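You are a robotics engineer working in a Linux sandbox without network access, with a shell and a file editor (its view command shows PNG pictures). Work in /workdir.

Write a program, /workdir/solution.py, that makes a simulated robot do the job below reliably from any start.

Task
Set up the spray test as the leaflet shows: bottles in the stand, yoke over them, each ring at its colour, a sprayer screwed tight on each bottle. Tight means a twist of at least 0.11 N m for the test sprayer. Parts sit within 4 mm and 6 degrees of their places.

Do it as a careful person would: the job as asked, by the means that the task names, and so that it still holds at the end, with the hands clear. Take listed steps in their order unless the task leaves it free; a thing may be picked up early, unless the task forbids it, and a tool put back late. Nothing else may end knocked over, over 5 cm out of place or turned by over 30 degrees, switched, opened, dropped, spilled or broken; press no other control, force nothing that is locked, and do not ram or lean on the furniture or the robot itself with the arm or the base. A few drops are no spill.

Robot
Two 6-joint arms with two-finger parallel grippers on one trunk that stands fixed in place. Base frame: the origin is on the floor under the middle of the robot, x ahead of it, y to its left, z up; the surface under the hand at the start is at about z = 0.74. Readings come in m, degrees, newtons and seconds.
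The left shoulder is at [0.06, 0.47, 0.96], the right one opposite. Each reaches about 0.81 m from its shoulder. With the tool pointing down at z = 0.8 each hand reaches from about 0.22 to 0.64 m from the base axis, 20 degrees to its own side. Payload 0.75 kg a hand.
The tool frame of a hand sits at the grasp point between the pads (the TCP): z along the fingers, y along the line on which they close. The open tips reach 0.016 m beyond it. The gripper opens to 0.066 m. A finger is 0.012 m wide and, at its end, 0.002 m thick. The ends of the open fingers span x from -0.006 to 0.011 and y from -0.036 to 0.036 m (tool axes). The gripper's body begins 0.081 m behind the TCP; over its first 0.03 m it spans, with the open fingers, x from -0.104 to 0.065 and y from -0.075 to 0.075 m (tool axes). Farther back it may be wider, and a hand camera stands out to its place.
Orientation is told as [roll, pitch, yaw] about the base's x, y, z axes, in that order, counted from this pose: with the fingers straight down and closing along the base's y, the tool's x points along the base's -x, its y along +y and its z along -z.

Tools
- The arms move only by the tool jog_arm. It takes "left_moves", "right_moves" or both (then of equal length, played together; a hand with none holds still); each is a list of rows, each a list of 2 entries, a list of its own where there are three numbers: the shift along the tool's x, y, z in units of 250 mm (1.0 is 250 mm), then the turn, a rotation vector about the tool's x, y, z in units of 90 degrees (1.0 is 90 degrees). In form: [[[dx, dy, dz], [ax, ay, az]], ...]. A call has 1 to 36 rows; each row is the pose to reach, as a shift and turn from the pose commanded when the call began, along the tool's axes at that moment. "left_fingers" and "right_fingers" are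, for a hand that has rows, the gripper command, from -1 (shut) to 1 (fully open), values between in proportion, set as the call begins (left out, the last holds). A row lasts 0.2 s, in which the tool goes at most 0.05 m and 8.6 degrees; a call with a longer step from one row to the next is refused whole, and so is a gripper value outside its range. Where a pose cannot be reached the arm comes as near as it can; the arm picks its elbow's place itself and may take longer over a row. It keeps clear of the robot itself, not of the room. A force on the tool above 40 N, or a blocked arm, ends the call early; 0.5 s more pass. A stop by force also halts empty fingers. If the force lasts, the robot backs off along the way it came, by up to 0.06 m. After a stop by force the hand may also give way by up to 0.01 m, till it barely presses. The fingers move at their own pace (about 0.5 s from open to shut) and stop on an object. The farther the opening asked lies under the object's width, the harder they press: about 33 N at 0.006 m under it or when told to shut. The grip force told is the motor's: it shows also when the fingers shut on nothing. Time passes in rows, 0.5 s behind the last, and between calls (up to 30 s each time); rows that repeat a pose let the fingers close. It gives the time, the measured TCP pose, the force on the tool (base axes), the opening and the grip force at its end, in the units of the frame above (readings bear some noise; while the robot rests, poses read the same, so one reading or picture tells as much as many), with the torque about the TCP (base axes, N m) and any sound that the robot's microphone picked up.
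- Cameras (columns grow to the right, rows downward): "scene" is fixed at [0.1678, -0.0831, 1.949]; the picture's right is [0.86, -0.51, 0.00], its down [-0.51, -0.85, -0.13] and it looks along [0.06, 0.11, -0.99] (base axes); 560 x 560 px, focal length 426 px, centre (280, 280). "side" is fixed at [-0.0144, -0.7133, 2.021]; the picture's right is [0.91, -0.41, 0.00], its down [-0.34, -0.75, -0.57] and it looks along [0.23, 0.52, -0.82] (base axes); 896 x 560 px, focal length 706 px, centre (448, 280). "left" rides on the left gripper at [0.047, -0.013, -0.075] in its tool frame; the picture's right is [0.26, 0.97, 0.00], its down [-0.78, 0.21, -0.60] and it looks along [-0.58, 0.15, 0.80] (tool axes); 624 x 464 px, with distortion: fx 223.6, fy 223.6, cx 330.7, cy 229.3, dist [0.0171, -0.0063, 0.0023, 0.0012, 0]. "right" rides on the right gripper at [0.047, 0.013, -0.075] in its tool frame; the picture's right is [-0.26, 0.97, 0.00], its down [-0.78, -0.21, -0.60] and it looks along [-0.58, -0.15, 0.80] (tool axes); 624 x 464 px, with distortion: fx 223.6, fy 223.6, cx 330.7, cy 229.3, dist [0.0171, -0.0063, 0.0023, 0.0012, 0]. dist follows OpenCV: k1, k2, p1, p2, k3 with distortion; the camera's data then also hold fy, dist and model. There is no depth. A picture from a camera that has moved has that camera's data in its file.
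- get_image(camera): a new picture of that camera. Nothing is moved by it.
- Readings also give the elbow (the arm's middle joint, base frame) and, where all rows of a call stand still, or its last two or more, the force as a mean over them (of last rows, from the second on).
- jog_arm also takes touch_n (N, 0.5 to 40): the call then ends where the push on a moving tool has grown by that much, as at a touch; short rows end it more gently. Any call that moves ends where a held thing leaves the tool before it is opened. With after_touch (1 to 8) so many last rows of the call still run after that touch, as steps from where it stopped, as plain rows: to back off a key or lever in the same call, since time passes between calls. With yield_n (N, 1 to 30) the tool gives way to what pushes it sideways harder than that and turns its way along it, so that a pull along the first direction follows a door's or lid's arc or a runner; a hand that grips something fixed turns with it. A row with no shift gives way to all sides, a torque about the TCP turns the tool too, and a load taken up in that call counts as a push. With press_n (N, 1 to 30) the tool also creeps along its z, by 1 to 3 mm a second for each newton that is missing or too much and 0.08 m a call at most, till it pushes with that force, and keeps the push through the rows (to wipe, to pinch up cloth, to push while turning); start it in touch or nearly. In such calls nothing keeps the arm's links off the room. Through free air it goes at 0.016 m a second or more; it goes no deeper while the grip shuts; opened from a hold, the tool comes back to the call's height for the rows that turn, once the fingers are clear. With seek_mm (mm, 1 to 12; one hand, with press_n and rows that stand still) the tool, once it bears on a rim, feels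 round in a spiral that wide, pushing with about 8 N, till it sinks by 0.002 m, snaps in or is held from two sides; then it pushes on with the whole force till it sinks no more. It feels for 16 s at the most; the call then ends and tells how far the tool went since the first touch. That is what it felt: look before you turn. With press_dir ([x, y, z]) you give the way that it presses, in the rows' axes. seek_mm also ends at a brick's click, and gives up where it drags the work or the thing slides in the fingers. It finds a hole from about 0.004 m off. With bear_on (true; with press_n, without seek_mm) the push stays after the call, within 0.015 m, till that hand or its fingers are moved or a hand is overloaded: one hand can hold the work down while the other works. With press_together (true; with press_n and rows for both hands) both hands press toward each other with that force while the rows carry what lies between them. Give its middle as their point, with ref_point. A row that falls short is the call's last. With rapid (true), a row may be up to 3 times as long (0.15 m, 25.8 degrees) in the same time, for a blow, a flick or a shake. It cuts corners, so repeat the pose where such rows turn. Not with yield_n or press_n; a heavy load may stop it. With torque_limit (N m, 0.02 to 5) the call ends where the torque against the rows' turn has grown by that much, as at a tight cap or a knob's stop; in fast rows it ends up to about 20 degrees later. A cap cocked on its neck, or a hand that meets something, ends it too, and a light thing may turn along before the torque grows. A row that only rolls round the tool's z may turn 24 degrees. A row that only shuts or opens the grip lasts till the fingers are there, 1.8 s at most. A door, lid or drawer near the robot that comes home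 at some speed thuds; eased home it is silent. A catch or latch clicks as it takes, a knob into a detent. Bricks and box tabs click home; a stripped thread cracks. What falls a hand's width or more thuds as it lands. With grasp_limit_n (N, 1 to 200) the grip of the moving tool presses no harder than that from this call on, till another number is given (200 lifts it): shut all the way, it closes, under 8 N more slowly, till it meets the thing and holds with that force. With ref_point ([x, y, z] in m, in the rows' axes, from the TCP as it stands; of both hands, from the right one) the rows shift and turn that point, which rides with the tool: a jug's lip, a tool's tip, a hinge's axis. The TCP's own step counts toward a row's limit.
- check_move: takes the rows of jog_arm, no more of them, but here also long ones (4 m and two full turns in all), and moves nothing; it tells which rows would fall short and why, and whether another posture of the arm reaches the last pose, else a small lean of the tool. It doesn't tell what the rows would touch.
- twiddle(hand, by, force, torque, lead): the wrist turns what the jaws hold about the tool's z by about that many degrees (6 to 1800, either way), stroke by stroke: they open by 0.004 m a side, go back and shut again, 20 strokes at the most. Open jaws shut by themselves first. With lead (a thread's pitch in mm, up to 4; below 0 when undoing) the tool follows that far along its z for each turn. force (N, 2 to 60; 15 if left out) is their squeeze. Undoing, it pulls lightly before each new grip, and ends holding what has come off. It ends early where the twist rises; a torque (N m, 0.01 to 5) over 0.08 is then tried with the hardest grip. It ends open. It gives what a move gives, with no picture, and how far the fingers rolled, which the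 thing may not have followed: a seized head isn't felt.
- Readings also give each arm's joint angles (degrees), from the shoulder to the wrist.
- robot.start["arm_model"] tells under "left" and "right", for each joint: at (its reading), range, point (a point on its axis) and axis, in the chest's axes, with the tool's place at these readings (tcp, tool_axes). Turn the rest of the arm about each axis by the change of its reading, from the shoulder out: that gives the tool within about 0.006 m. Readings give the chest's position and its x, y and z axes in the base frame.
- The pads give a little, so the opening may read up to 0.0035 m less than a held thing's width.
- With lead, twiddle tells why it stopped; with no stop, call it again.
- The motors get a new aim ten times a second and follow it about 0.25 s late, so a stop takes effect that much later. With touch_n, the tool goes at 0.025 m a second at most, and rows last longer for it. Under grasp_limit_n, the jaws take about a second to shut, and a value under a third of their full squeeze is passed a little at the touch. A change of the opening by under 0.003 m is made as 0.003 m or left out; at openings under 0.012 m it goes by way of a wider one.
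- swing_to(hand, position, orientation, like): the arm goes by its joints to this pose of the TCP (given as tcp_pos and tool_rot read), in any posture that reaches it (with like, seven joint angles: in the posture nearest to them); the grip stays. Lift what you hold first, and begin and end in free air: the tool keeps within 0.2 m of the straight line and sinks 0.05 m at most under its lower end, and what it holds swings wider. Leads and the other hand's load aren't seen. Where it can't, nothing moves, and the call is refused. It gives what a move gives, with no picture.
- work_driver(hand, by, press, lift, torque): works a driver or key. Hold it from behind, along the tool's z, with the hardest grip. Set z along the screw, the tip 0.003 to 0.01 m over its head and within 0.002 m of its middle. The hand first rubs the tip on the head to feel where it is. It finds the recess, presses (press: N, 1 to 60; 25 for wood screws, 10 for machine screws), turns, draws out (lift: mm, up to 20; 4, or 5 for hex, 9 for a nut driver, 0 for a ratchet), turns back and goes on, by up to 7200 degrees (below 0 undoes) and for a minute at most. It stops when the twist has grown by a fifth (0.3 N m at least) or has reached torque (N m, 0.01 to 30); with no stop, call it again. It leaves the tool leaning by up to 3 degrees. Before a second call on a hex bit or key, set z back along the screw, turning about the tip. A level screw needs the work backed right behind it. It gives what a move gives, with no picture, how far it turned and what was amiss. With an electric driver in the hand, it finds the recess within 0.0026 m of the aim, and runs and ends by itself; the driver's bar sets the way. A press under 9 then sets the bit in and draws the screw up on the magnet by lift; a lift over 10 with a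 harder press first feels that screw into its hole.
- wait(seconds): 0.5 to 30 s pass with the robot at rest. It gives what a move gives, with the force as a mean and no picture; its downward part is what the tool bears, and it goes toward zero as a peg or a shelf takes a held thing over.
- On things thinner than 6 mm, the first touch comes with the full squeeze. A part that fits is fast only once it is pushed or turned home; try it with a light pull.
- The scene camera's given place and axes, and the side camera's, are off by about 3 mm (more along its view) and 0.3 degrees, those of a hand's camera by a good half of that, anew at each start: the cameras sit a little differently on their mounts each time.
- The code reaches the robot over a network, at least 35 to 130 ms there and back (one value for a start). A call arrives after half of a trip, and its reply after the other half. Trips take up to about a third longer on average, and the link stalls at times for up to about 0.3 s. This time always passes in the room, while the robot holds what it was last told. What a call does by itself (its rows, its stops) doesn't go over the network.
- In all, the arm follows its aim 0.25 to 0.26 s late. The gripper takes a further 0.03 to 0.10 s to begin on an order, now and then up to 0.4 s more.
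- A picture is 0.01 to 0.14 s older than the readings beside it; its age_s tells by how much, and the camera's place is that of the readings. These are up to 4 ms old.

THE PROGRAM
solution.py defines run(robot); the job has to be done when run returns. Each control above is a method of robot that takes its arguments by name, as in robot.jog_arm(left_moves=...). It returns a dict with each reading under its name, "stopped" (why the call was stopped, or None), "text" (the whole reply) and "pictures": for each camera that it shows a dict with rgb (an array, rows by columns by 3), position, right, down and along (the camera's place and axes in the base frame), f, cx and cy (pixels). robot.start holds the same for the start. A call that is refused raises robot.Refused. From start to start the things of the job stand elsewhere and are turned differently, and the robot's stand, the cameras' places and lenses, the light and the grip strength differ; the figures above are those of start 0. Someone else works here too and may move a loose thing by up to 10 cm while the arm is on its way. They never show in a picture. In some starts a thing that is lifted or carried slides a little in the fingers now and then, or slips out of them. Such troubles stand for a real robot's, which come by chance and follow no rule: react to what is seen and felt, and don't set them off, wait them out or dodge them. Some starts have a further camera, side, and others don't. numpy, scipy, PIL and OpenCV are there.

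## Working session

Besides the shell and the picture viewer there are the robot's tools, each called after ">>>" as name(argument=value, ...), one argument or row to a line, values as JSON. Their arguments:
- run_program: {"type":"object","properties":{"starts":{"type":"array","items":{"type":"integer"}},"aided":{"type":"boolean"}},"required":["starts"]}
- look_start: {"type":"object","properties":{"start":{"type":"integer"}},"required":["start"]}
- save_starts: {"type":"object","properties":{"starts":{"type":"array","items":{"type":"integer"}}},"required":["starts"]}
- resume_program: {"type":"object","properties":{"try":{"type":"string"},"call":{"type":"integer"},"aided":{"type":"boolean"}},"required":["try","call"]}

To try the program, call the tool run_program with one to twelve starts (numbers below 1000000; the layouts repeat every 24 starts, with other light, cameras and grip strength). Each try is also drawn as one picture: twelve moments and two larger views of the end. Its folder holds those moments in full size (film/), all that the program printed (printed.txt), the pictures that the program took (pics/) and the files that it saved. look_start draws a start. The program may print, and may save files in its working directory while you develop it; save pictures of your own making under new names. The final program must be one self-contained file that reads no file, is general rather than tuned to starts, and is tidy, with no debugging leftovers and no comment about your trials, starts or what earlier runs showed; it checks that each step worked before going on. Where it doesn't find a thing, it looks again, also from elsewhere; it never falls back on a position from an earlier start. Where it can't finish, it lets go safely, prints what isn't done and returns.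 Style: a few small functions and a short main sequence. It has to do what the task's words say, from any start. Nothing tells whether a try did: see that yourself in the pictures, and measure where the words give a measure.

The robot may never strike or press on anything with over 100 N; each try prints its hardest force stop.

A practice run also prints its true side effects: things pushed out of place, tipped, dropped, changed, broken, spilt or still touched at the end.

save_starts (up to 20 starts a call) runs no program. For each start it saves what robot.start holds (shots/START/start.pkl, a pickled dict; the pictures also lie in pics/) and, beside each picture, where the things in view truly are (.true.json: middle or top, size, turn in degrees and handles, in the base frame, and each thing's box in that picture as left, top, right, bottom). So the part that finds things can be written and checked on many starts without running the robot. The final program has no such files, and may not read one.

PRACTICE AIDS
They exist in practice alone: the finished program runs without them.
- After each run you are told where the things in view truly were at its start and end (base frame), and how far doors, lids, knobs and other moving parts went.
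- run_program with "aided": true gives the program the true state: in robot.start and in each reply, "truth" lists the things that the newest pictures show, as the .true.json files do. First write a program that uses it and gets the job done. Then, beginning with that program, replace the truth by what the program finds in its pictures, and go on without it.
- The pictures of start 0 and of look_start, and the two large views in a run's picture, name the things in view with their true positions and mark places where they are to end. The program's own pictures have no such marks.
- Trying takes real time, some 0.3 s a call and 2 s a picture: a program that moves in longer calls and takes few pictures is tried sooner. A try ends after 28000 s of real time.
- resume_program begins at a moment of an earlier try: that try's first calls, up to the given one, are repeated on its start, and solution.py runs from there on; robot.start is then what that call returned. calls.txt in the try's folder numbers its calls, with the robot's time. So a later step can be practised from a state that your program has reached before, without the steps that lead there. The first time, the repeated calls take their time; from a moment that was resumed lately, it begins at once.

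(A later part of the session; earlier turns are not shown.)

```bash
cd /workdir && cat src/d_arm.py src/e_cell.py
```

```text
from c_vision import *


# ---------------------------------------------------------------- arms

OPEN = 0.066
PARKED = rad([-65, -20, 105, 0, 92, 0])
ARM_DOUBT = np.r_[rad([0.8, 0.8, 0.8, 2, 2, 2]), spread(10, (0.5, 0.5, 1)), spread(1.8, 0.2)]


def hand_balls():
    """Balls (x, y, z, radius) that cover one finger, counted from its inner face, and those that cover the rest of the hand."""
    layers = ((14, -4, 9, 0, 3), (10, -5, 9, 0.3, 4.5), (5, -7, 10, 0.8, 7), (-2, -9, 11, 1.5, 10), (-12, -13, 14, 2.3, 15),
              (-25, -18, 18, 3.4, 22), (-42, -25, 24, 5, 28), (-62, -32, 32, 6, 29))
    finger = [(x, y0 + r, z, r) for z, x0, x1, y0, y1 in layers for r in [(y1 - y0) / 2]
              for x in np.linspace(x0 + r, x1 - r, max(2, int((x1 - x0) / (1.6 * r))))]
    body = [(x, y, -93, 19) for y in np.linspace(-60, 60, 7) for x in (-14, 12)]
    body += [(x, side * y, z, r) for x, y, z, r in ((50, 13, -83, 15), (48, 8, -105, 20), (-80, 12, -118, 22), (-97, 12, -120, 22))
             for side in (1, -1)]
    body += [(-22, 0, -112, 24), (5, 0, -118, 26), (0, 0, -145, 28), (-55, 0, -122, 20)]
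    return np.array(finger) / 1000, np.array(body) / 1000


FINGER_BALLS, BODY_BALLS = hand_balls()


def gripper_balls(width):
    finger = FINGER_BALLS + [0, width / 2, 0, 0]
    return np.concatenate([BODY_BALLS, finger, finger * [1, -1, 1, 1]])


def finger_poses(width):
    return [np.diag([1.0, side, 1, 1]) @ shift(y=width / 2) for side in (1, -1)]


class Arm:
    """One arm. Poses are true ones: errors holds what its joints, its base and its camera are off by."""

    def __init__(self, robot, side):
        self.robot, self.side = robot, side
        self.flip = np.diag([1.0, -1 if side == 'left' else 1, 1, 1])
        self.errors, self.bias = np.zeros(18), np.zeros((2, 6))
        self.read(robot.start)
        self.mount = inv(self.nominal(self.q)) @ camera_pose(robot.start['pictures'][side])
        self.goal, self.aim, self.sure = self.q, self.nominal(self.q), False
        self.load = self.hold = self.grasp = self.origin = None

    def parked(self):
        return np.abs(self.goal - PARKED).max() < 0.1

    def nominal(self, q):
        return self.flip @ chain(q)[6] @ self.flip

    def base(self, errors=None):
        return nudge(pose(), (self.errors if errors is None else errors)[6:12])

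    def frames(self, q, errors=None):
        errors = self.errors if errors is None else errors
        return self.base(errors) @ self.flip @ chain(q + errors[:6]) @ self.flip

    def tool(self, q=None):
        return self.frames(self.q if q is None else q)[6]

    def camera(self, q, errors=None):
        return self.frames(q, errors)[6] @ nudge(self.mount, (self.errors if errors is None else errors)[12:])

    def solve(self, M, slack=0.0):
        """Joint readings at which the tool has this pose; NaN where there are none within slack of the limits."""
        q = posture(self.flip @ inv(self.base()) @ M @ self.flip) - self.errors[:6]
        return np.where(np.all((q > LIMITS[:, 0] - slack) & (q < LIMITS[:, 1] + slack), -1, keepdims=True), q, np.nan)

    def body(self, q, width):
        """The arm as things that hide others in a picture."""
        F = self.frames(q)
        fingers = [Thing('finger', FINGER, F[6] @ M) for M in finger_poses(width)]
        return fingers + [Thing('palm', PALM, F[6]), Thing('upper arm', LIMB, F[1] @ turn(1, CROOK)),
                          Thing('forearm', LIMB, F[2] @ turn(1, np.pi / 2))]

    def track(self, M):
        """Refines the joint readings, which are told coarsely, with the tool pose as read."""
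        F, weights = chain(self.q), np.array([10, 10, 10, 1, 1, 1])
        axes = F[np.arange(6), :3, AXES]
        J = np.c_[np.cross(axes, F[6, :3, 3] - F[:6, :3, 3]), axes] * weights
        self.q = self.q + np.linalg.solve(J @ J.T + 0.5 * np.eye(6), J @ (gap(F[6], self.flip @ M @ self.flip) * weights))

    def read(self, reply):
        value = {key[len(self.side) + 1:]: v for key, v in reply.items() if key.startswith(self.side + '_')}
        self.q, self.width, self.force = rad(np.delete(value['joint angles'], 2)), value['gripper_width'], np.array(value['ft_force'])
        self.track(pose(value['tcp_pos'], Rotation.from_euler('xyz', value['tool_rot'], degrees=True).as_matrix()) @ DOWN)
        if getattr(self, 'load', None):
            self.load.pose = self.tool() @ inv(self.grasp)

    def command(self, q, way=0.0):
        """What to ask of the joints so that they come to q while turning the given ways (-1 to 1)."""
        middle, half = friction_band(q)
        return q - middle + way * half - (self.bias[0] * (1 + way) + self.bias[1] * (1 - way)) / 2

    def anchor(self):
        """Commands the present pose outright, so that the shifts of later calls count from a known one."""
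        q = self.command(self.q)
        M = self.nominal(q)
        try:
            self.read(self.robot.swing_to(hand=self.side, position=M[:3, 3].tolist(), like=np.insert(deg(q), 2, 0).tolist(),
                                          orientation=Rotation.from_matrix((M @ DOWN)[:3, :3]).as_euler('xyz', degrees=True).tolist()))
            self.aim, self.sure, self.goal = M, True, self.q
        except self.robot.Refused:
            pass

    def send(self, commands, **options):
        poses, last = [], self.aim
        for M in self.nominal(np.array(commands)):
            step = gap(last, M)
            n = int(max(norm(step[:3]) / 0.048, norm(step[3:]) / rad(8.4))) + 1
            poses, last = poses + [nudge(last, step * k / n) for k in range(1, n + 1)], M
        for i in range(0, len(poses), 36):
            rows = gap(pose(), inv(self.aim) @ poses[i:i + 36]).reshape(-1, 2, 3) / [[0.25], [np.pi / 2]]
            reply = self.robot.jog_arm(**{self.side + '_moves': rows.tolist()}, **options)
            self.read(reply)
            self.aim = poses[i:i + 36][-1]
            if reply['stopped'] or 'out of reach' in reply['text']:
                self.aim, self.goal, self.sure = self.nominal(self.command(self.q)), self.q, False
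                raise Setback(f'the {self.side} arm was stopped: {reply["stopped"] or "out of reach"}')

    def pace(self, path, speed):
        """Joint angles along a path, one set for each row, slowing down toward its end."""
        path = np.array([self.goal, *path])
        q = np.concatenate([np.linspace(a, b, 12, endpoint=False) for a, b in zip(path, path[1:])] + [path[-1:]])
        M = self.nominal(q)
        steps = gap(M[:-1], M[1:])
        s = np.r_[0, np.cumsum(np.maximum(norm(steps[:, :3], axis=1), norm(steps[:, 3:], axis=1) * 0.3) + 1e-9)]
        marks, step = [s[-1]], 0.0012
        while marks[-1] > step:
            marks.append(marks[-1] - step)
            step = min(step * 1.7, speed)
        return np.transpose([np.interp(marks[::-1], s, column) for column in q.T])

    def follow(self, path, speed=0.04, learn=0.25):
        """Goes along a path of joint angles, making up for sag and friction."""
        commands, last, way = [], self.q, np.zeros(6)
        for q in self.pace(path, speed):
            way, last = np.clip(way + (q - last) / rad(0.08), -1, 1), q
            commands.append(self.command(q, way))
        self.goal = last
        self.send(commands + [commands[-1], self.command(last)])
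        miss = np.clip(self.q - last, -rad(0.5), rad(0.5))
        self.bias += learn * miss * np.maximum([way, -way], 0)

    def line(self, target, speed=0.015, learn=0.25):
        """Moves the tool straight to a pose."""
        start = self.tool(self.goal)
        step = gap(start, target)
        n = int(max(norm(step[:3]) / 0.012, norm(step[3:]) / 0.08)) + 1
        path = self.solve(nudge(start, step * np.linspace(0, 1, n + 1)[1:, None]), rad(2.5))
        if np.isnan(path).any():
            raise Setback(f'the {self.side} arm cannot go straight there')
        self.follow(path, speed, learn)

    def miss(self):
        """Shift and turn that the tool is off its goal."""
        return gap(self.tool(self.goal), self.tool())

    def feel(self, target, stage=0.015):
        """Moves the tool straight to a pose in short stages; gives how far from it something held the tool back, else 0."""
        start = self.tool(self.goal)
        way = gap(start, target)
        n = int(norm(way[:3]) / stage) + 1
        for k in range(1, n + 1):
            self.line(nudge(start, way * k / n), 0.007, 0.0)
            note('   feel miss', self.miss()[:3] * 1000, deg(self.miss()[3:]), 'force', self.force)
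            if self.miss()[:3] @ unit(way[:3]) < -0.006:
                self.goal = self.q
                return norm(gap(self.tool(), target)[:3])
        return 0.0

    def grip(self, width):
        self.goal = self.q
        self.send([self.command(self.goal)] * 3, **{self.side + '_fingers': float(np.clip(2 * width / OPEN - 1, -1, 1))})


# ---------------------------------------------------------------- keeping clear

def travel(a, b):
    """About how far the arm's parts sweep between two sets of joint angles, in units of half a metre."""
    return norm((a - b) * [1, 1, 0.8, 0.45, 0.45, 0.3], axis=-1)


class Room:
    """Distances from an arm to the things on the table, the table itself, the robot and its other arm."""

    def __init__(self, arm, clouds, other):
        self.arm, self.cloud = arm, np.concatenate(clouds)
        self.tree = cKDTree(self.cloud, balanced_tree=False, compact_nodes=False)
        self.top = self.cloud[:, 2].max()
        self.other = cKDTree(np.concatenate([thing.points() for thing in other]))

    def distance(self, points):
        """From points to the things and the table; all that is beyond 0.08 m counts as that."""
        distance = np.minimum(points[..., 2] - TABLE, 0.08)
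        low = (points[..., 2] < self.top + 0.08) & (distance > 0)
        distance[low] = np.minimum(distance[low], self.tree.query(points[low], distance_upper_bound=0.08)[0])
        return distance

    def clearance(self, q, balls):
        """For each set of joint angles, the least room around the forearm and the balls that ride with the tool."""
        F = self.arm.frames(q)
        elbow, wrist = F[2, :, None, :3, 3], F[4, :, None, :3, 3]
        hand = carry(F[6], balls[:, :3])
        centres = np.concatenate([hand, elbow + (wrist - elbow) * np.linspace(0.2, 1.06, 7)[:, None]], 1)
        radii = np.r_[balls[:, 3], [0.047] * 7]
        x, y, z = np.moveaxis(carry(self.arm.flip @ inv(self.arm.base()), centres), -1, 0)
        platform = np.hypot((x - 0.177).clip(0), (z - 0.83).clip(0)) - 0.015
        trunk = np.hypot((np.hypot(x - SHOULDER[0], y - SHOULDER[1]) - 0.09).clip(0), (z - 1.02).clip(0))
        room = (np.minimum(np.minimum(platform, trunk), self.distance(centres)) - radii).min(1)
        for a, b, radius in ((elbow, wrist, 0.018), (F[1, :, None, :3, 3], elbow, 0.04)):
            t = (((hand - a) * (b - a)).sum(2, keepdims=True) / 0.09).clip(0, 1)
            room = np.minimum(room, 10 * (norm(hand - a - t * (b - a), axis=2) - balls[:, 3] - radius).min(1))
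        return np.minimum(room, self.other.query(centres[:, ::4], distance_upper_bound=0.2)[0].min(1) - 0.09)

    def route(self, target, balls):
        """Joint angles to pass through on a short, clear way to the target; None where there is none.
        Ways are grown from both ends till they meet, and may be the narrower the longer that takes."""
        arm, ends = self.arm, np.array([self.arm.goal, target])
        near, margin = self.clearance(ends, balls) - 0.002, 0.018

        def free(a, b):
            q = np.linspace(a, b, int(travel(a, b) / 0.016) + 2)[::-1]
            allowed = (near + 0.08 * travel(q[:, None], ends)).min(1).clip(None, margin)
            return all(np.all(self.clearance(q[part], balls) > allowed[part]) for part in (np.s_[::6], np.s_[:]))

        def shortened(way):
            k = next(k for k in range(len(way) - 1, 0, -1) if k == 1 or free(way[0], way[k]))
            return [way[0], *(shortened(way[k:]) if k < len(way) - 1 else way[-1:])]

        if free(*ends):
            return [target]
        trees, found = [[[q]] for q in ends], []
        for k in range(1500):
            margin, own, far = max(0.018 - 2e-5 * k, 0.005), trees[k % 2], trees[1 - k % 2]
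            way = max((own[i] for i in rng.integers(len(own), size=2)), key=lambda way: arm.tool(way[-1])[2, 3])
            if rng.random() < 0.65:
                q = arm.solve(nudge(arm.tool(way[-1]), rng.normal(size=6) * spread(35, rng.choice([0, 8])) + [0, 0, 0.03, 0, 0, 0]))
            else:
                q = np.clip(way[-1] + (ends[1 - k % 2] - way[-1]) * rng.random(6) + rng.normal([0, -0.2, 0, 0, 0, 0], 0.15), *LIMITS.T)
            if not np.isnan(q[0]) and free(way[-1], q):
                own.append([*way, q])
                rest = min(far, key=lambda rest: travel(rest[-1], q))
                if free(q, rest[-1]):
                    found.append(np.array(shortened([*way, q, *rest[::-1]][::1 - 2 * (k % 2)])))
            if len(found) > 5 or (found and k > 150):
                return min(found, key=lambda way: np.sum(travel(way[1:], way[:-1]) + 0.1))[1:]
from d_arm import *


# ---------------------------------------------------------------- what is known of the table

EASY = rad([20, 15, 85, 0, 85, 0])
SIGHT = turn(0, rad(-25))  # brings the middle of a hand camera's free field onto its axis


class Cell:
    """The robot, the things as last seen, and the pictures taken since anything was moved."""

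    def __init__(self, robot):
        self.robot = robot
        self.arms = [Arm(robot, 'left'), Arm(robot, 'right')]
        self.fixed = {name: camera_pose(p) for name, p in robot.start['pictures'].items() if name not in ('left', 'right')}
        self.tints, self.views, self.fixtures, self.parts = {}, [], [], []
        self.stand = self.leaflet = None
        self.unseen, self.mishaps = [], np.zeros((0, 4, 4))

    def cover(self, height):
        """Keeps the arms above this height while there may be things that are not known, and higher where the leaflet may be."""
        x, y = grid(np.arange(0.18, 0.9, 0.015), np.arange(-0.7, 0.7, 0.015))
        self.unseen = [np.c_[x, y, np.where((x < 0.56) | (self.leaflet in self.fixtures), height, 1.01)]]

    def things(self, but=()):
        return [thing for thing in self.fixtures + self.parts if thing not in but and thing.pose is not None]

    def over_table(self, points, margin):
        x, y, _ = np.moveaxis(points - self.stand.pose[:3, 3], -1, 0)
        return (x > margin - 0.19) & (x < 0.48 - margin) & (np.abs(y) < 0.6 - margin)

    def wariness(self, tools):
        """A cost for each tool pose that is near those in which something went wrong."""
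        near = np.abs(tools[:, None] - self.mishaps)[..., :3, :] < [0.3, 0.3, 0.3, 0.012]
        return 2.0 * near.all((2, 3)).sum(1)

    def room(self, arm, but=(), alone=False, coming=()):
        """The room around an arm, but for some things and with those to come; alone, the other arm counts as parked."""
        other = self.arms[arm is self.arms[0]]
        clouds = [thing.points() for thing in [*self.things([arm.load, *but]), *coming]]
        return Room(arm, clouds + self.unseen, other.body(PARKED if alone else other.q, OPEN))

    def picture(self, camera):
        """A new view from a fixed camera, given by its name, or from an arm's."""
        name = getattr(camera, 'side', camera)
        picture = self.robot.get_image(camera=name)['pictures'][name]
        if name != camera:
            camera.track(camera_pose(picture) @ inv(camera.mount))
        view = View(picture, self.fixed[name] if name == camera else camera.camera(camera.q), self.tints.get(name))
        view.camera, view.q, view.postures = camera, getattr(camera, 'q', None), [(arm.q, arm.width) for arm in self.arms]
        self.views = self.views[-35:] + [self.screen(view)]
        return view

    def screen(self, view):
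        """Tells a view where the robot stood in it."""
        bodies = [arm.body(*state) for arm, state in zip(self.arms, view.postures)]
        view.screens, view.depths = [Thing('platform', PLATFORM, pose()), *bodies[0], *bodies[1]], {}
        return view

    def go(self, arm, q):
        """Takes an arm to these joint angles by a clear way; the other one makes room first."""
        other = self.arms[arm is self.arms[0]]
        if np.isnan(q).any():
            raise Setback(f'the {arm.side} arm cannot reach there')
        if not other.parked() and q is not PARKED:
            self.go(other, PARKED)
        if not arm.sure:
            arm.anchor()
        path = self.room(arm).route(q, carried_balls(arm))
        if path is None:
            raise Setback(f'no clear way for the {arm.side} arm')
        for stop in path:
            arm.follow([stop], 0.028 if arm.load else 0.042)

    def park(self):
        for arm in self.arms:
            if not arm.parked():
                self.go(arm, PARKED)

    def overview(self):
        """Parks both arms and takes a picture with each fixed camera."""
        self.park()
        return [self.picture(name) for name in self.fixed]


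def thinned(shape):
    return shape.points[np.unique(np.floor(shape.points / 0.012) @ [1, 1e3, 1e6], return_index=True)[1]]


def carried_balls(arm):
    balls = gripper_balls(arm.width)
    if arm.load is None:
        return balls
    points = thinned(arm.load.shape)
    return np.r_[balls, np.c_[carry(inv(arm.grasp), points), np.full(len(points), 0.004)]]


def viewpoints(cell, arm, target, near, far, steep=(35, 88), n=1500):
    """Joint angles at which the arm's camera sees the target from between near and far, and the camera's places."""
    azimuth, roll = rng.uniform(-np.pi, np.pi, (2, n))
    cameras = (pose(target) @ turn(2, azimuth) @ turn(1, np.pi / 2 + rad(rng.uniform(*steep, n)))
               @ shift(z=-rng.uniform(near, far, n)) @ turn(2, roll) @ SIGHT)
    q = arm.solve(cameras @ inv(arm.mount))
    keep = np.flatnonzero(~np.isnan(q[:, 0]) & (np.abs(q[:, 3]) < 2) & (q[:, 4] < 1.9) & (q[:, 2] > 0.6))[:250]
    keep = keep[cell.room(arm).clearance(q[keep], gripper_balls(OPEN)) > 0.025] if len(keep) else keep
    return q[keep], cameras[keep, :3, 3]


def tour(cell, arm, stops):
    """Takes a picture at each of these joint angles, the nearest first."""
    views, stops = [], list(stops)
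    while stops:
        try:
            cell.go(arm, stops.pop(np.argmin(travel(np.array(stops), arm.goal))))
            views.append(cell.picture(arm))
        except Setback:
            pass
    return views


def find_upright(shape, views, known, middle, x, y, yaw):
    """Finds a large thing that stands on the table within x, y (m) and yaw (degrees) of the middle pose."""
    x, y, yaw = grid(np.arange(-x, x, 0.01), np.arange(-y, y, 0.01), rad(np.arange(-yaw, yaw + 1, 4)))
    search = OutlineSearch(shape, views, known, middle)
    return search.best(search.climb(middle @ shift(x, y) @ turn(2, yaw), spread((5, 5, 0), (0, 0, 2))), STANDING)


def find_fixtures(cell):
    """Finds the stand, the rack beside it and the leaflet with the fixed cameras. The stand then counts as exactly known."""
    views = cell.overview()
    cell.stand = find_upright(STAND, views, [], shift(0.43, 0, TABLE), 0.2, 0.3, 12)
    if cell.stand.share < 0.35:
        raise Setback('the stand is not to be seen')
    rack = Thing('rack', RACK, cell.stand.pose @ shift(0.03, -0.305))
    for name, view in zip(cell.fixed, views):
        seen = Thing('stand', STAND, cell.stand.pose)
        Fit(seen, [view], [rack], spread((10, 10, 2), (0.1, 0.1, 0.5)), reaches=(6, 5, 4, 3, 2, 1.5, 1, 1))
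        view.pose = cell.fixed[name] = cell.stand.pose @ inv(seen.pose) @ view.pose
        cell.tints[name] = view.table
    cell.fixtures = [cell.stand, rack]
    cell.leaflet = find_upright(LEAFLET, views, cell.fixtures, cell.stand.pose @ shift(0.29), 0.12, 0.25, 28)
    if cell.leaflet.share > 0.35:
        cell.fixtures.append(cell.leaflet)


def stand_sighting(cell, view, rough):
    """The stand's pose in the camera's frame and a square root of what that view tells of it."""
    seen, others = Thing('stand', STAND, cell.stand.pose), cell.things([cell.stand])
    if rough:
        turns = np.c_[np.zeros((600, 3)), rng.normal(0, rad(3), (600, 3))]
        poses = nudge(view.pose, turns) @ inv(view.pose) @ seen.pose
        search = OutlineSearch(STAND, [view], [], seen.pose)
        seen = search.best(search.climb(poses, spread(3, 1), 2), spread(12, 3))
    fit = Fit(seen, [view], others, spread(8, 2) if rough else spread(3, 0.6), reaches=(4, 3, 2, 1.5, 1, 1) if rough else (1.5, 1, 1))
    values, vectors = np.linalg.eigh(fit.information)
    return inv(view.pose) @ seen.pose, (vectors * np.sqrt(values.clip(0))).T * (fit.share > 0.45), fit.share


def adjust(cell, arm, views, rough):
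    """Sets the arm's errors so that all its views show the stand in one place. Gives the number of views that agree."""
    sightings, roots, shares = (np.array(a) for a in zip(*(stand_sighting(cell, view, rough) for view in views)))
    q = np.array([view.q for view in views])

    def misses(errors):
        return np.einsum('kij,kj->ki', roots, gap(cell.stand.pose, arm.camera(q, errors) @ sightings))

    for scale in (300, 30, 10, 4, 3, 3):
        miss = misses(arm.errors)
        weights = 1 / np.sqrt(1 + (miss ** 2).sum(1, keepdims=True) / scale ** 2)
        J = np.array([((misses(arm.errors + step * 1e-3) - miss) * weights).ravel() * 1e3 for step in np.diag(ARM_DOUBT)])
        arm.errors = arm.errors - ARM_DOUBT * np.linalg.solve(J @ J.T + np.eye(18), J @ (miss * weights).ravel() + arm.errors / ARM_DOUBT)
    for view in views:
        cell.screen(view).pose = arm.camera(view.q)
    note(arm.side, 'shares', shares, 'misses', norm(misses(arm.errors), axis=1))
    return np.sum((shares > 0.45) & (norm(misses(arm.errors), axis=1) < 5))


def calibrate(cell, arm):
    """Looks at the stand from many postures and learns where the hand truly is."""
    views = []
    for count in (9, 5, 5):
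        q, _ = viewpoints(cell, arm, carry(cell.stand.pose, [0, 0, 0.034]), 0.22, 0.36, n=5000)
        stops = [view.q for view in views] or [q[0]]
        while len(stops) < len(views) + count:
            stops.append(q[travel(q[:, None], np.array(stops)).min(1).argmax()])
        views += tour(cell, arm, stops[len(views):])
        cell.tints[arm.side] = np.median([view.table for view in views], 0)
        for view in views:
            view.table = cell.tints[arm.side]
        adjust(cell, arm, views, True)
        if adjust(cell, arm, views, False) >= 7:
            return
    raise Setback(f'the {arm.side} camera does not find the stand')


def sweep(cell, arm, targets, near=0.22, far=0.32):
    """Takes a picture of each of these points, each from as far as may be from where the pictures so far were taken."""
    stops, places = [], [view.pose[:3, 3] for view in cell.views] + [np.zeros(3)]
    for target in targets:
        q, cameras = viewpoints(cell, arm, target, near, far)
        if len(q):
            k = (norm(cameras[:, None] - places, axis=2).min(1).clip(0, 0.2) - 0.06 * travel(q, EASY)).argmax()
            stops, places = stops + [q[k]], places + [cameras[k]]
    return tour(cell, arm, stops)


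def table_spots(cell, arm):
    """Points that cover the part of the table on an arm's side."""
    x, y = grid([0.28, 0.42, 0.56], np.array([0.22, 0.48]) * -arm.flip[1, 1])
    return np.c_[x, y + cell.stand.pose[1, 3] / 2, np.full(6, TABLE + 0.03)]
```

```bash
cd /workdir && cat src/f_find.py src/g_plan.py
```

```text
from e_cell import *


# ---------------------------------------------------------------- finding the parts

SIDEWAYS = turn(0, np.pi / 2)
RESTS = {BOTTLE: [pose(), SIDEWAYS], SPRAYER: [pose(), SIDEWAYS, inv(SIDEWAYS)]}
SURE = 0.55  # share of a part's edges that has to be found


def anchors(cell, search, colour):
    """The points over the table that have this colour of the shape's in most views, with their scores."""
    found = [np.zeros((0, 3))]
    for view, (maps, _) in zip(search.views, search.maps):
        rays = view.rays(np.argwhere(maps[colour] > 0.4)[:, ::-1] * 2.0) @ view.pose[:3, :3].T
        rays = rays[rays[:, 2] < -0.1]
        rays, eye = rays / rays[:, 2:], view.pose[:3, 3]
        rays = rng.permutation(rays[cell.over_table(eye + rays * (TABLE + 0.03 - eye[2]), -0.04)])[:50]
        found.append((eye + rays[:, None] * (TABLE + np.arange(0.004, 0.19, 0.004) - eye[2])[:, None]).reshape(-1, 3))
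    points = np.concatenate(found)
    points = points[cell.over_table(points, -0.02)]
    total, seen = search.votes(points, colour)
    score, best = total / (seen + 2), []
    while len(best) < 12 and len(score) and score.max() > 0.2:
        best.append((score.max(), points[score.argmax()], colour))
        score[norm(points - best[-1][1], axis=1) < np.clip(0.5 * search.shape.radius, 0.02, 0.04)] = -1
    return best


def guesses(shape, anchor, colour, n, tilts):
    """Poses that bring some point of that colour to the anchor, tilted about so much from a way that the shape rests."""
    rests = np.array(RESTS.get(shape, [pose()]))
    M = turn(2, rng.uniform(-np.pi, np.pi, n)) @ rests[rng.integers(len(rests), size=n)]
    M = nudge(M, np.c_[np.zeros((n, 3)), rng.normal(size=(n, 3)) * rng.choice(tilts, (n, 1))])
    return pose(anchor) @ M @ pose(-rng.choice(shape.points[shape.colours == shape.palette[colour]], n))


def lowest(shape, poses):
    return (poses[..., 2, :3] @ shape.points[::7].T).min(-1) + poses[..., 2, 3]


def match_at(search, anchor, colour):
    """The best fit of a shape at an anchor. It is tried resting on the table, then at any height, then at any tilt."""
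    shape, best = search.shape, Thing('', search.shape, pose(anchor))
    rounds = [(800, [0], spread((5, 5, 0), (0, 0, 8))), (800, [0], spread(5, (0, 0, 8)))] + 6 * [(4000, [0.15, 0.5, 2], spread(6, 10))]
    for n, tilts, steps in rounds:
        poses = guesses(shape, anchor, colour, n, tilts)
        if not steps[2]:
            poses[:, 2, 3] += TABLE - lowest(shape, poses)
        poses = poses[lowest(shape, poses) > TABLE - 0.008]
        if len(poses) and best.share < 0.66:
            found = [search.best(search.climb(poses, steps, 4), FREE)]
            if shape is BOTTLE:
                found.append(search.best(found[0].pose @ turn(2, rad([-30, 30])), FREE))
            if 0.3 < found[0].share < 0.6:
                found.append(search.best(scattered(found[0].pose, spread(5, 6), pose(found[0].middle()), 8), FREE))
            best = max([best, *found], key=lambda thing: thing.share)
    return best


def credible(search, thing):
    """Whether edges and colours in several views speak for a thing, and it is not one of the known ones."""
    agreement, seen = search.agreement(thing.pose)
    note('   credible?', thing.middle(), 'share %.2f agreement %.2f views %.1f' % (thing.share, agreement, seen))
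    twins = [other.points() for other in search.known if other.shape is thing.shape]
    if twins and np.mean(cKDTree(np.concatenate(twins)).query(thing.points())[0] < 0.004) > 0.3:
        return False
    return seen > 1.4 and thing.share > (0.4 if thing.shape in RINGS.values() and agreement > 0.55 else max(SURE, 0.74 - agreement))


def best_views(views, point, count):
    """The views that see a point nearest and from the most different directions."""
    views = [view for view in views if view.inside(view.pixels(view.local(point)), 20) and not view.hidden(point[None], [])[0]]
    sights, chosen = np.array([view.pose[:3, 3] - point for view in views]).reshape(-1, 3), []
    merit = np.array([view.f for view in views]) / norm(sights, axis=1).clip(0.25)
    for _ in range(min(count, len(views))):
        chosen.append(merit.argmax())
        merit *= norm(unit(sights) - unit(sights[chosen[-1]]), axis=1).clip(0, 0.6) + 1e-3
        merit[chosen] = -1
    return [views[k] for k in chosen]


def discover(cell, part, barren):
    """Looks for a part all over the table in the present views. barren gathers the anchors that led to nothing."""
    shape, known = part.shape, cell.things()
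    search = Search(shape, cell.views, known)
    keys = [k for k, colour in enumerate(shape.palette) if colour not in DULL] or [0]
    for _, anchor, colour in sorted((row for k in keys for row in anchors(cell, search, k)), key=lambda row: -row[0]):
        views = best_views(cell.views, anchor, 7)
        if len(barren) < 10 and len(views) > 1 and all(norm(anchor - point) > 0.012 for point in barren):
            near = Search(shape, views, known)
            thing = match_at(near, anchor, colour)
            note(part.name, 'anchor', anchor)
            if credible(near, thing):
                part.pose, part.share = thing.pose, thing.share
                return refine(cell, part, views)
            barren.append(anchor)


def refine(cell, part, views):
    """Fits a part anew; one that lies about flat on the table is taken to do so exactly."""
    others = cell.things([part])
    part.share = Fit(part, views, others, spread(4, 6), reaches=(2, 1.5, 1, 1)).share
    if part.shape in RINGS.values() and lean(part.pose) > np.pi / 2:
        part.pose = part.pose @ shift(z=0.01) @ turn(0, np.pi)
    if part.shape is not SPRAYER and lean(part.pose) < 0.004 / part.shape.radius and abs(part.pose[2, 3] - TABLE) < 0.004:
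        part.pose = shift(*part.pose[:2, 3], TABLE) @ turn(2, heading(part.pose))
        part.share = Fit(part, views, others, STANDING, reaches=(1.5, 1)).share


def missing(cell):
    return [part for part in cell.parts if part.pose is None]


def discover_all(cell):
    barren = {}
    for part in missing(cell):
        discover(cell, part, barren.setdefault(part.shape, []))


def list_parts():
    return ([Thing('yoke', YOKE)] + [Thing('bottle', BOTTLE) for _ in LANES] + [Thing('sprayer', SPRAYER) for _ in LANES]
            + [Thing(f'{colour} ring', shape) for colour, shape in RINGS.items()])
from f_find import *


# ---------------------------------------------------------------- ways to hold the parts, and their places

def around(tilts, n=24):
    """Tool poses at the origin that close across the z axis, from all sides and tilted by these degrees from it."""
    yaw, tilt = grid(np.arange(n) * 2 * np.pi / n, rad(tilts))
    return hand_pose((0, 0, 0), yaw, tilt)


def both(*angles):
    return np.r_[angles, np.negative(angles)]


class Grip:
    """Tool poses, in a shape's frame, that hold it where it is width wide; those that would brush it are left out."""

    def __init__(self, shape, grasps, width, opening, cost=0.0, brush=0.0):
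        self.shape, self.width, self.opening, self.cost, self.balls = shape, width, opening, cost, gripper_balls(opening)
        self.brush = brush
        self.grasps = self.clean(grasps.reshape(-1, 4, 4))

    def clean(self, grasps):
        centres = carry(grasps[:, None] @ shift(z=-np.array([0, 0.008, 0.02])), self.balls[:, :3])
        room = cKDTree(self.shape.points).query(centres, distance_upper_bound=0.03)[0] - self.balls[:, 3]
        return grasps[room.min((1, 2)) > -self.brush]

    def askew(self, room, part):
        """Grasps a little askew of the regular ones, bred for the most room around a part that is hard to get at."""
        grasps = self.grasps
        for _ in range(3):
            q = room.arm.solve(part.pose @ grasps[:, None] @ shift(z=np.array([0, -0.02, -0.045])))
            left = np.flatnonzero(~np.isnan(q).any((1, 2)))
            clear = room.clearance(q[left].reshape(-1, 6), self.balls).reshape(-1, 3).min(1)
            best = grasps[left[np.argsort(-clear)[:min(10, np.sum(clear > -0.025))]]]
            turns = nudge(shift(z=0.009), rng.normal(size=(len(best), 30, 6)).reshape(-1, 6) * spread(0, 4.5)) @ shift(z=-0.009)
            grasps = np.r_[best, self.clean(np.repeat(best, 30, 0) @ turns)] if len(best) else best
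            if not len(grasps):
                break
        return grasps

    def blindness(self, arm, grasp):
        """Cost of a grasp in which the hand's camera sees little of a sprayer's collar and tube."""
        M = inv(grasp @ arm.mount)
        fingers = [carry(inv(arm.mount) @ finger, FINGER.faces)[:, ::int(finger[1, 1])] for finger in finger_poses(self.width)]
        points = carry(M, SPRAYER.points[SPRAYER.points[:, 2] < 0.012][::4])
        seen = (cast(np.concatenate([carry(M, SPRAYER.faces), *fingers]), points) > 0.97) & (np.abs(points[:, 1]) < points[:, 2])
        return 10 * np.clip(1 - seen.mean() / 0.16, 0, 1) ** 2


def ring_grasps():
    M = around([0, *both(10, 20, 30), 38])
    return shift(z=0.0025 - 0.004 * M[:, 2, 2] + 0.0065 * np.abs(M[:, 2, 0])) @ M @ shift(-0.0025, 0, -0.011)


ABOUT_Z = SIDEWAYS @ around(np.arange(0, 360, 15), 2)
GRIPS = {BOTTLE: [Grip(BOTTLE, shift(z=0.1) @ around([0, *both(15, 30, 45, 60, 75, 90), 105]), 0.0265, 0.046),
                  Grip(BOTTLE, shift(z=0.052) @ around(both(30, 45, 60, 75, 90, 110), 4), 0.044, 0.06, 1.5)],
         YOKE: [Grip(YOKE, shift(z=0.033) @ around([0, *both(15, 30), 40, 50]), 0.02, 0.04)],
         SPRAYER: [Grip(SPRAYER, shift(-0.004, 0, 0.048) @ around(np.arange(-120, 121, 15), 2), 0.027, 0.048),
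                   Grip(SPRAYER, shift(z=0.005) @ around(both(60, 70, 80, 90, 100, 115, 130)) @ shift(z=-0.008), 0.0315, 0.04, 0.4, 0.002),
                   Grip(SPRAYER, shift(0.04, 0, 0.044) @ ABOUT_Z @ shift(-0.0025, 0, -0.007), 0.018, 0.028, 1.4),
                   Grip(SPRAYER, shift(-0.023, 0, 0.044) @ ABOUT_Z @ shift(z=-0.007), 0.037, 0.047, 2.0, 0.001),
                   Grip(SPRAYER, shift(z=[-0.016, -0.04, -0.065, -0.087])[:, None] @ around(both(30, 50, 70, 90, 110, 130, 150), 12)
                        @ shift(z=-0.011), 0.0045, 0.02, 2.2)]}
GRIPS.update({shape: [Grip(shape, ring_grasps(), 0.037, 0.054)] for shape in RINGS.values()})


class Place:
    """Poses, any of which will do for a part. On its way down it is lined up at each of the heights above them but the last,
    where it is let go; below the height caught it cannot miss its place any more."""

    def __init__(self, poses, heights=(0.025, 0.002), caught=0.012, exact=False):
        self.poses, self.heights, self.caught, self.exact = poses.reshape(-1, 4, 4), heights, caught, exact

    def holds(self, part):
        if part.pose is None:
            return False
        miss = gap(self.poses, part.pose)
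        turned = lean(part.pose) if len(self.poses) > 4 else norm(miss[:, 3:], axis=1).min()
        return norm(miss[0, :2]) < 0.0035 and -0.007 < miss[0, 2] < 0.003 and turned < rad(5.5)


def seat(cell, shape, lane=None):
    """Where a part of this shape belongs."""
    M = cell.stand.pose @ shift(*np.divide(LANES.get(lane, (0, 0)), 1000))
    z, turns, *way = {BOTTLE: (0.01, 4, (0.032, 0.001), 0.014), YOKE: (0.0933, 1, (0.039, 0.001), 0.007),
                      SPRAYER: (0.116, 48, (0.113, 0.016, 0.0), 0.005)}.get(shape, (0.0993, 24, (0.032, 0.002), 0.018))
    return Place(M @ shift(z=z) @ turn(2, np.arange(turns) * 2 * np.pi / turns), *way, True)


def free_spots(cell, part, spare, n=10000):
    """Poses in which the part would lie on the bare table some way from where it is, with so much room to spare
    around its origin, and a cost for how hemmed in it would be."""
    rests = [shift(z=0.017) @ M for M in RESTS[SPRAYER][1:]] if part.shape is SPRAYER else [pose()]
    x, y, yaw = rng.uniform((-0.18, -0.52, -np.pi), (0.17, 0.52, np.pi), (n, 3)).T
    M = cell.stand.pose @ shift(x, y) @ turn(2, yaw) @ np.array(rests)[rng.integers(len(rests), size=n)]
    M = np.concatenate([part.spots, M[norm(carry(M, [part.shape.middle])[:, 0] - part.middle(), axis=1) > 0.04]])

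    def squares(points):
        return tuple(np.moveaxis((points[..., :2] * 500 + [0, 375]).clip(0, [499, 749]).astype(int), -1, 0))

    points, free = carry(M, thinned(part.shape)), np.ones((500, 750), np.uint8)
    free[squares(np.concatenate([thing.points() for thing in cell.things([part])]))] = 0
    distances = cv2.distanceTransform(free, cv2.DIST_L2, 5) / 500
    room = distances[squares(points)].min(1)
    keep = (room > 0.014) & cell.over_table(points, 0.012).all(1)
    keep &= (distances[squares(M[:, :3, 3])] > spare) & cell.over_table(M[:, :3, 3], 1.5 * spare)
    return M[keep], 0.02 / room[keep].clip(None, 0.08)


def lies_over(upper, points):
    """Whether some of a thing is right above the highest of these points."""
    above = upper.points()
    distance, k = cKDTree(points[:, :2]).query(above[:, :2], 10, distance_upper_bound=0.003)
    tops = np.r_[points[:, 2], -np.inf][k].max(1)
    return np.sum((distance[:, 0] < 0.002) & (above[:, 2] > tops + 0.002)) > 3


# ---------------------------------------------------------------- planning a move

BACK = shift(z=-np.array([0.012, 0.026, 0.045]))
FAIR = 6.0  # a move that costs more is weighed against a relay over the table
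HARD = 14.0  # one that costs more is better made easier by another move first


def strain(q):
    """Cost of a posture: near the joints' limits or with the forearm rolled far; infinite where there is none."""
    near = (1 - np.minimum(q - LIMITS[:, 0], LIMITS[:, 1] - q) / rad([10, 10, 18, 20, 18, 20])).clip(0)
    return np.nan_to_num((0.6 * near + 2.5 * near ** 6).sum(-1) + 0.15 * np.abs(q[..., 3]) + 0.05 * np.abs(q[..., 5]), nan=np.inf)


def posture_costs(arm, tools):
    return 0.35 * (np.pi - lean(tools)) + strain(arm.solve(tools))


def passage_costs(room, grip, tools, rise, least=0.0003):
    """What it costs to have the open hand in each of these poses, to come there and to rise from there."""
    ways = np.concatenate([tools[:, None], shift(z=[0.004, 0.3 * rise, rise]) @ tools[:, None], tools[:, None] @ BACK], 1)
    q = room.arm.solve(ways)
    costs, narrowest = 0.35 * (np.pi - lean(tools)) + strain(q).max(1), np.full(len(tools), 0.02)
    for k in range(q.shape[1]):
        left = np.flatnonzero(costs < np.inf)
        clear = room.clearance(q[left, k], grip.balls)
        costs[left[clear < least]] = np.inf
        narrowest[left] = np.minimum(narrowest[left], clear if k else 1)
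    return costs + 0.006 / (narrowest.clip(0) + 0.002)


def lift_height(room, part):
    """How far a part is best lifted straight up before it goes anywhere else."""
    heights = np.arange(0.02, 0.125, 0.01)
    free = room.distance(part.points() + heights[:, None, None] * Z).min(1)
    passable = np.minimum.accumulate(free) > min(free[0], 0.004) - 0.003
    return heights[np.where(passable, free.clip(0, 0.012) - 0.03 * heights, -1).argmax()]


class Move:
    """A way to take a part to a place with one arm."""

    def __init__(self, cost=np.inf, part=None, arm=None, grip=None, grasp=None, place=None):
        self.cost, self.part, self.arm, self.grip, self.grasp, self.place = cost, part, arm, grip, grasp, place


def cheapest(moves):
    return min(moves, key=lambda move: move.cost, default=Move())


class Planner:
    """Finds moves for one part among the other things as they stand, and any that are yet to come."""

    def __init__(self, cell, part, coming=()):
        self.cell, self.part = cell, part
        self.rooms = {arm: cell.room(arm, [part], True, coming) for arm in cell.arms}
        self.picks = [(arm, arm.hold, arm.grasp[None], np.zeros(1)) for arm in cell.arms if arm.load is part]
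        self.least = -0.001 if self.picks else 0.0015
        for askew in (False, True):
            if self.ease() > FAIR:
                self.find_picks(askew)
        self.covered = not any(arm.load for arm in cell.arms) and any(lies_over(other, part.points()) for other in cell.things([part, *cell.fixtures]))

    def ease(self):
        """The least cost of taking the part."""
        return min((costs.min() for *_, costs in self.picks), default=np.inf)

    def find_picks(self, askew):
        lift = lift_height(self.rooms[self.cell.arms[0]], self.part)
        for (arm, room), grip in itertools.product(self.rooms.items(), GRIPS[self.part.shape]):
            grasps = grip.askew(room, self.part) if askew else grip.grasps
            if len(grasps):
                tools = self.part.pose @ grasps
                costs = grip.cost + 1.5 * askew + passage_costs(room, grip, tools, lift) + self.cell.wariness(tools)
                self.picks += [(arm, grip, grasps[costs < np.inf], costs[costs < np.inf])] * bool(np.any(costs < np.inf))

    def pairs(self, arm, grip, grasps, place, base, most=150, variety=0.03):
        """Costs, added to base, of putting the part down with each grasp (rows) in each of the place's poses (columns).
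        Only the likeliest pairs are worked out; with more variety they are spread over more grasps."""
        tools = shift(z=place.heights[-1]) @ place.poses @ grasps[:, None]
        rough = base + posture_costs(arm, tools) + 0.5 * rng.random(tools.shape[:2])
        order = np.argsort((rough + variety * rough.argsort(1).argsort(1)).ravel())[:min(np.isfinite(rough).sum(), 6 * most)]
        costs = np.full(rough.shape, np.inf)
        for batch in np.array_split(order, len(order) // most + 1):
            if len(batch) and np.isfinite(costs).sum() < most // 4:
                chosen = tools.reshape(-1, 4, 4)[batch]
                costs.flat[batch] = passage_costs(self.rooms[arm], grip, chosen, place.heights[0], self.least) + self.cell.wariness(chosen)
        for k in np.flatnonzero(np.isfinite(costs).any(1) & (place.exact and grip.shape is SPRAYER)):
            costs[k] += grip.blindness(arm, grasps[k])
        return costs + base

    def direct(self, place, extra=0.0):
        """The cheapest move to a place; extra is a cost for each of its poses."""
        moves = []
        for arm, grip, grasps, costs in self.picks:
            way = travel(arm.solve(self.part.pose @ grasps)[:, None], arm.solve(place.poses @ grasps[:, None]))
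            total = self.pairs(arm, grip, grasps, place, costs[:, None] + 0.12 * np.nan_to_num(way, nan=5) + extra)
            i, j = np.unravel_index(total.argmin(), total.shape)
            moves.append(Move(total[i, j] + HARD * self.covered, self.part, arm, grip, grasps[i], Place(place.poses[j], place.heights, place.caught, place.exact)))
        return cheapest(moves)

    def exits(self, place, spots):
        """Grasps in which the part could be taken from such spots to its place, with their costs there."""
        for arm, grip in itertools.product(self.rooms, GRIPS[self.part.shape][:4]):
            grasps = grip.grasps[(lean(spots[:20, None] @ grip.grasps) > 2.2).any(0)]
            costs = self.pairs(arm, grip, grasps, place, grip.cost, 500, 1.0).min(1) if len(grasps) else np.zeros(0)
            if np.any(costs < np.inf):
                yield arm, grip, grasps[costs < np.inf], costs[costs < np.inf]

    def via(self, place, chance, on_edge=False):
        """The best of a sample of moves to free spots; with more chance, less likely ones are sampled, too.
        A sprayer held by its cheeks can only be set down on edge, and then tips over onto its side."""
        spots, hemmed = free_spots(self.cell, self.part, 0.055 * on_edge)
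        if not (self.picks and len(spots)):
            return Move()
        landings = spots @ turn(2, rad(rng.choice(both(60, 90), len(spots))) * on_edge)
        landings[:, 2, 3] += (TABLE - lowest(self.part.shape, landings)) * on_edge

        def sample(options, poses):
            for arm, grip, grasps, costs in options:
                k = np.argsort(costs + chance * rng.random(len(costs)))[:36]
                yield arm, grip, grasps[k], costs[k], costs[k, None] + posture_costs(arm, poses @ grasps[k, None])

        exits, onward = list(sample(self.exits(place, spots), spots)), HARD + 4 * norm(spots[:, :3, 3] - place.poses[0, :3, 3], axis=1)
        rough = np.concatenate([row[4] for row in sample(self.picks, landings)]).min(0)
        rough += np.concatenate([[onward], *(row[4] for row in exits)]).min(0)
        keep = np.argsort(rough + 2 * hemmed + chance * rng.random(len(rough)))[:140]
        spots, onward = spots[keep], onward[keep]
        for arm, grip, grasps, costs, estimates in exits:
            for k in np.argsort(estimates[:, keep], 0)[:5:2]:
                onward = np.minimum(onward, costs[k] + passage_costs(self.rooms[arm], grip, spots @ grasps[k], 0.03, 0.001))
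        return self.direct(Place(landings[keep]), onward + hemmed[keep] + 1 + self.part.shunts + 2 * on_edge)

    def relay(self, place):
        """The cheapest move to a free spot, if possible one from which the part can go on to its place."""
        move = Move()
        for chance in (1, 2, 3, 5):
            if move.cost > HARD * (1 + self.covered):
                move = cheapest([move, self.via(place, chance)])
        if move.place:
            self.part.spots = move.place.poses
        if move.cost > FAIR + 2 and any(grip is GRIPS[SPRAYER][0] for _, grip, *_ in self.picks):
            move = cheapest([move, self.via(place, 1, True)])
        return move
```

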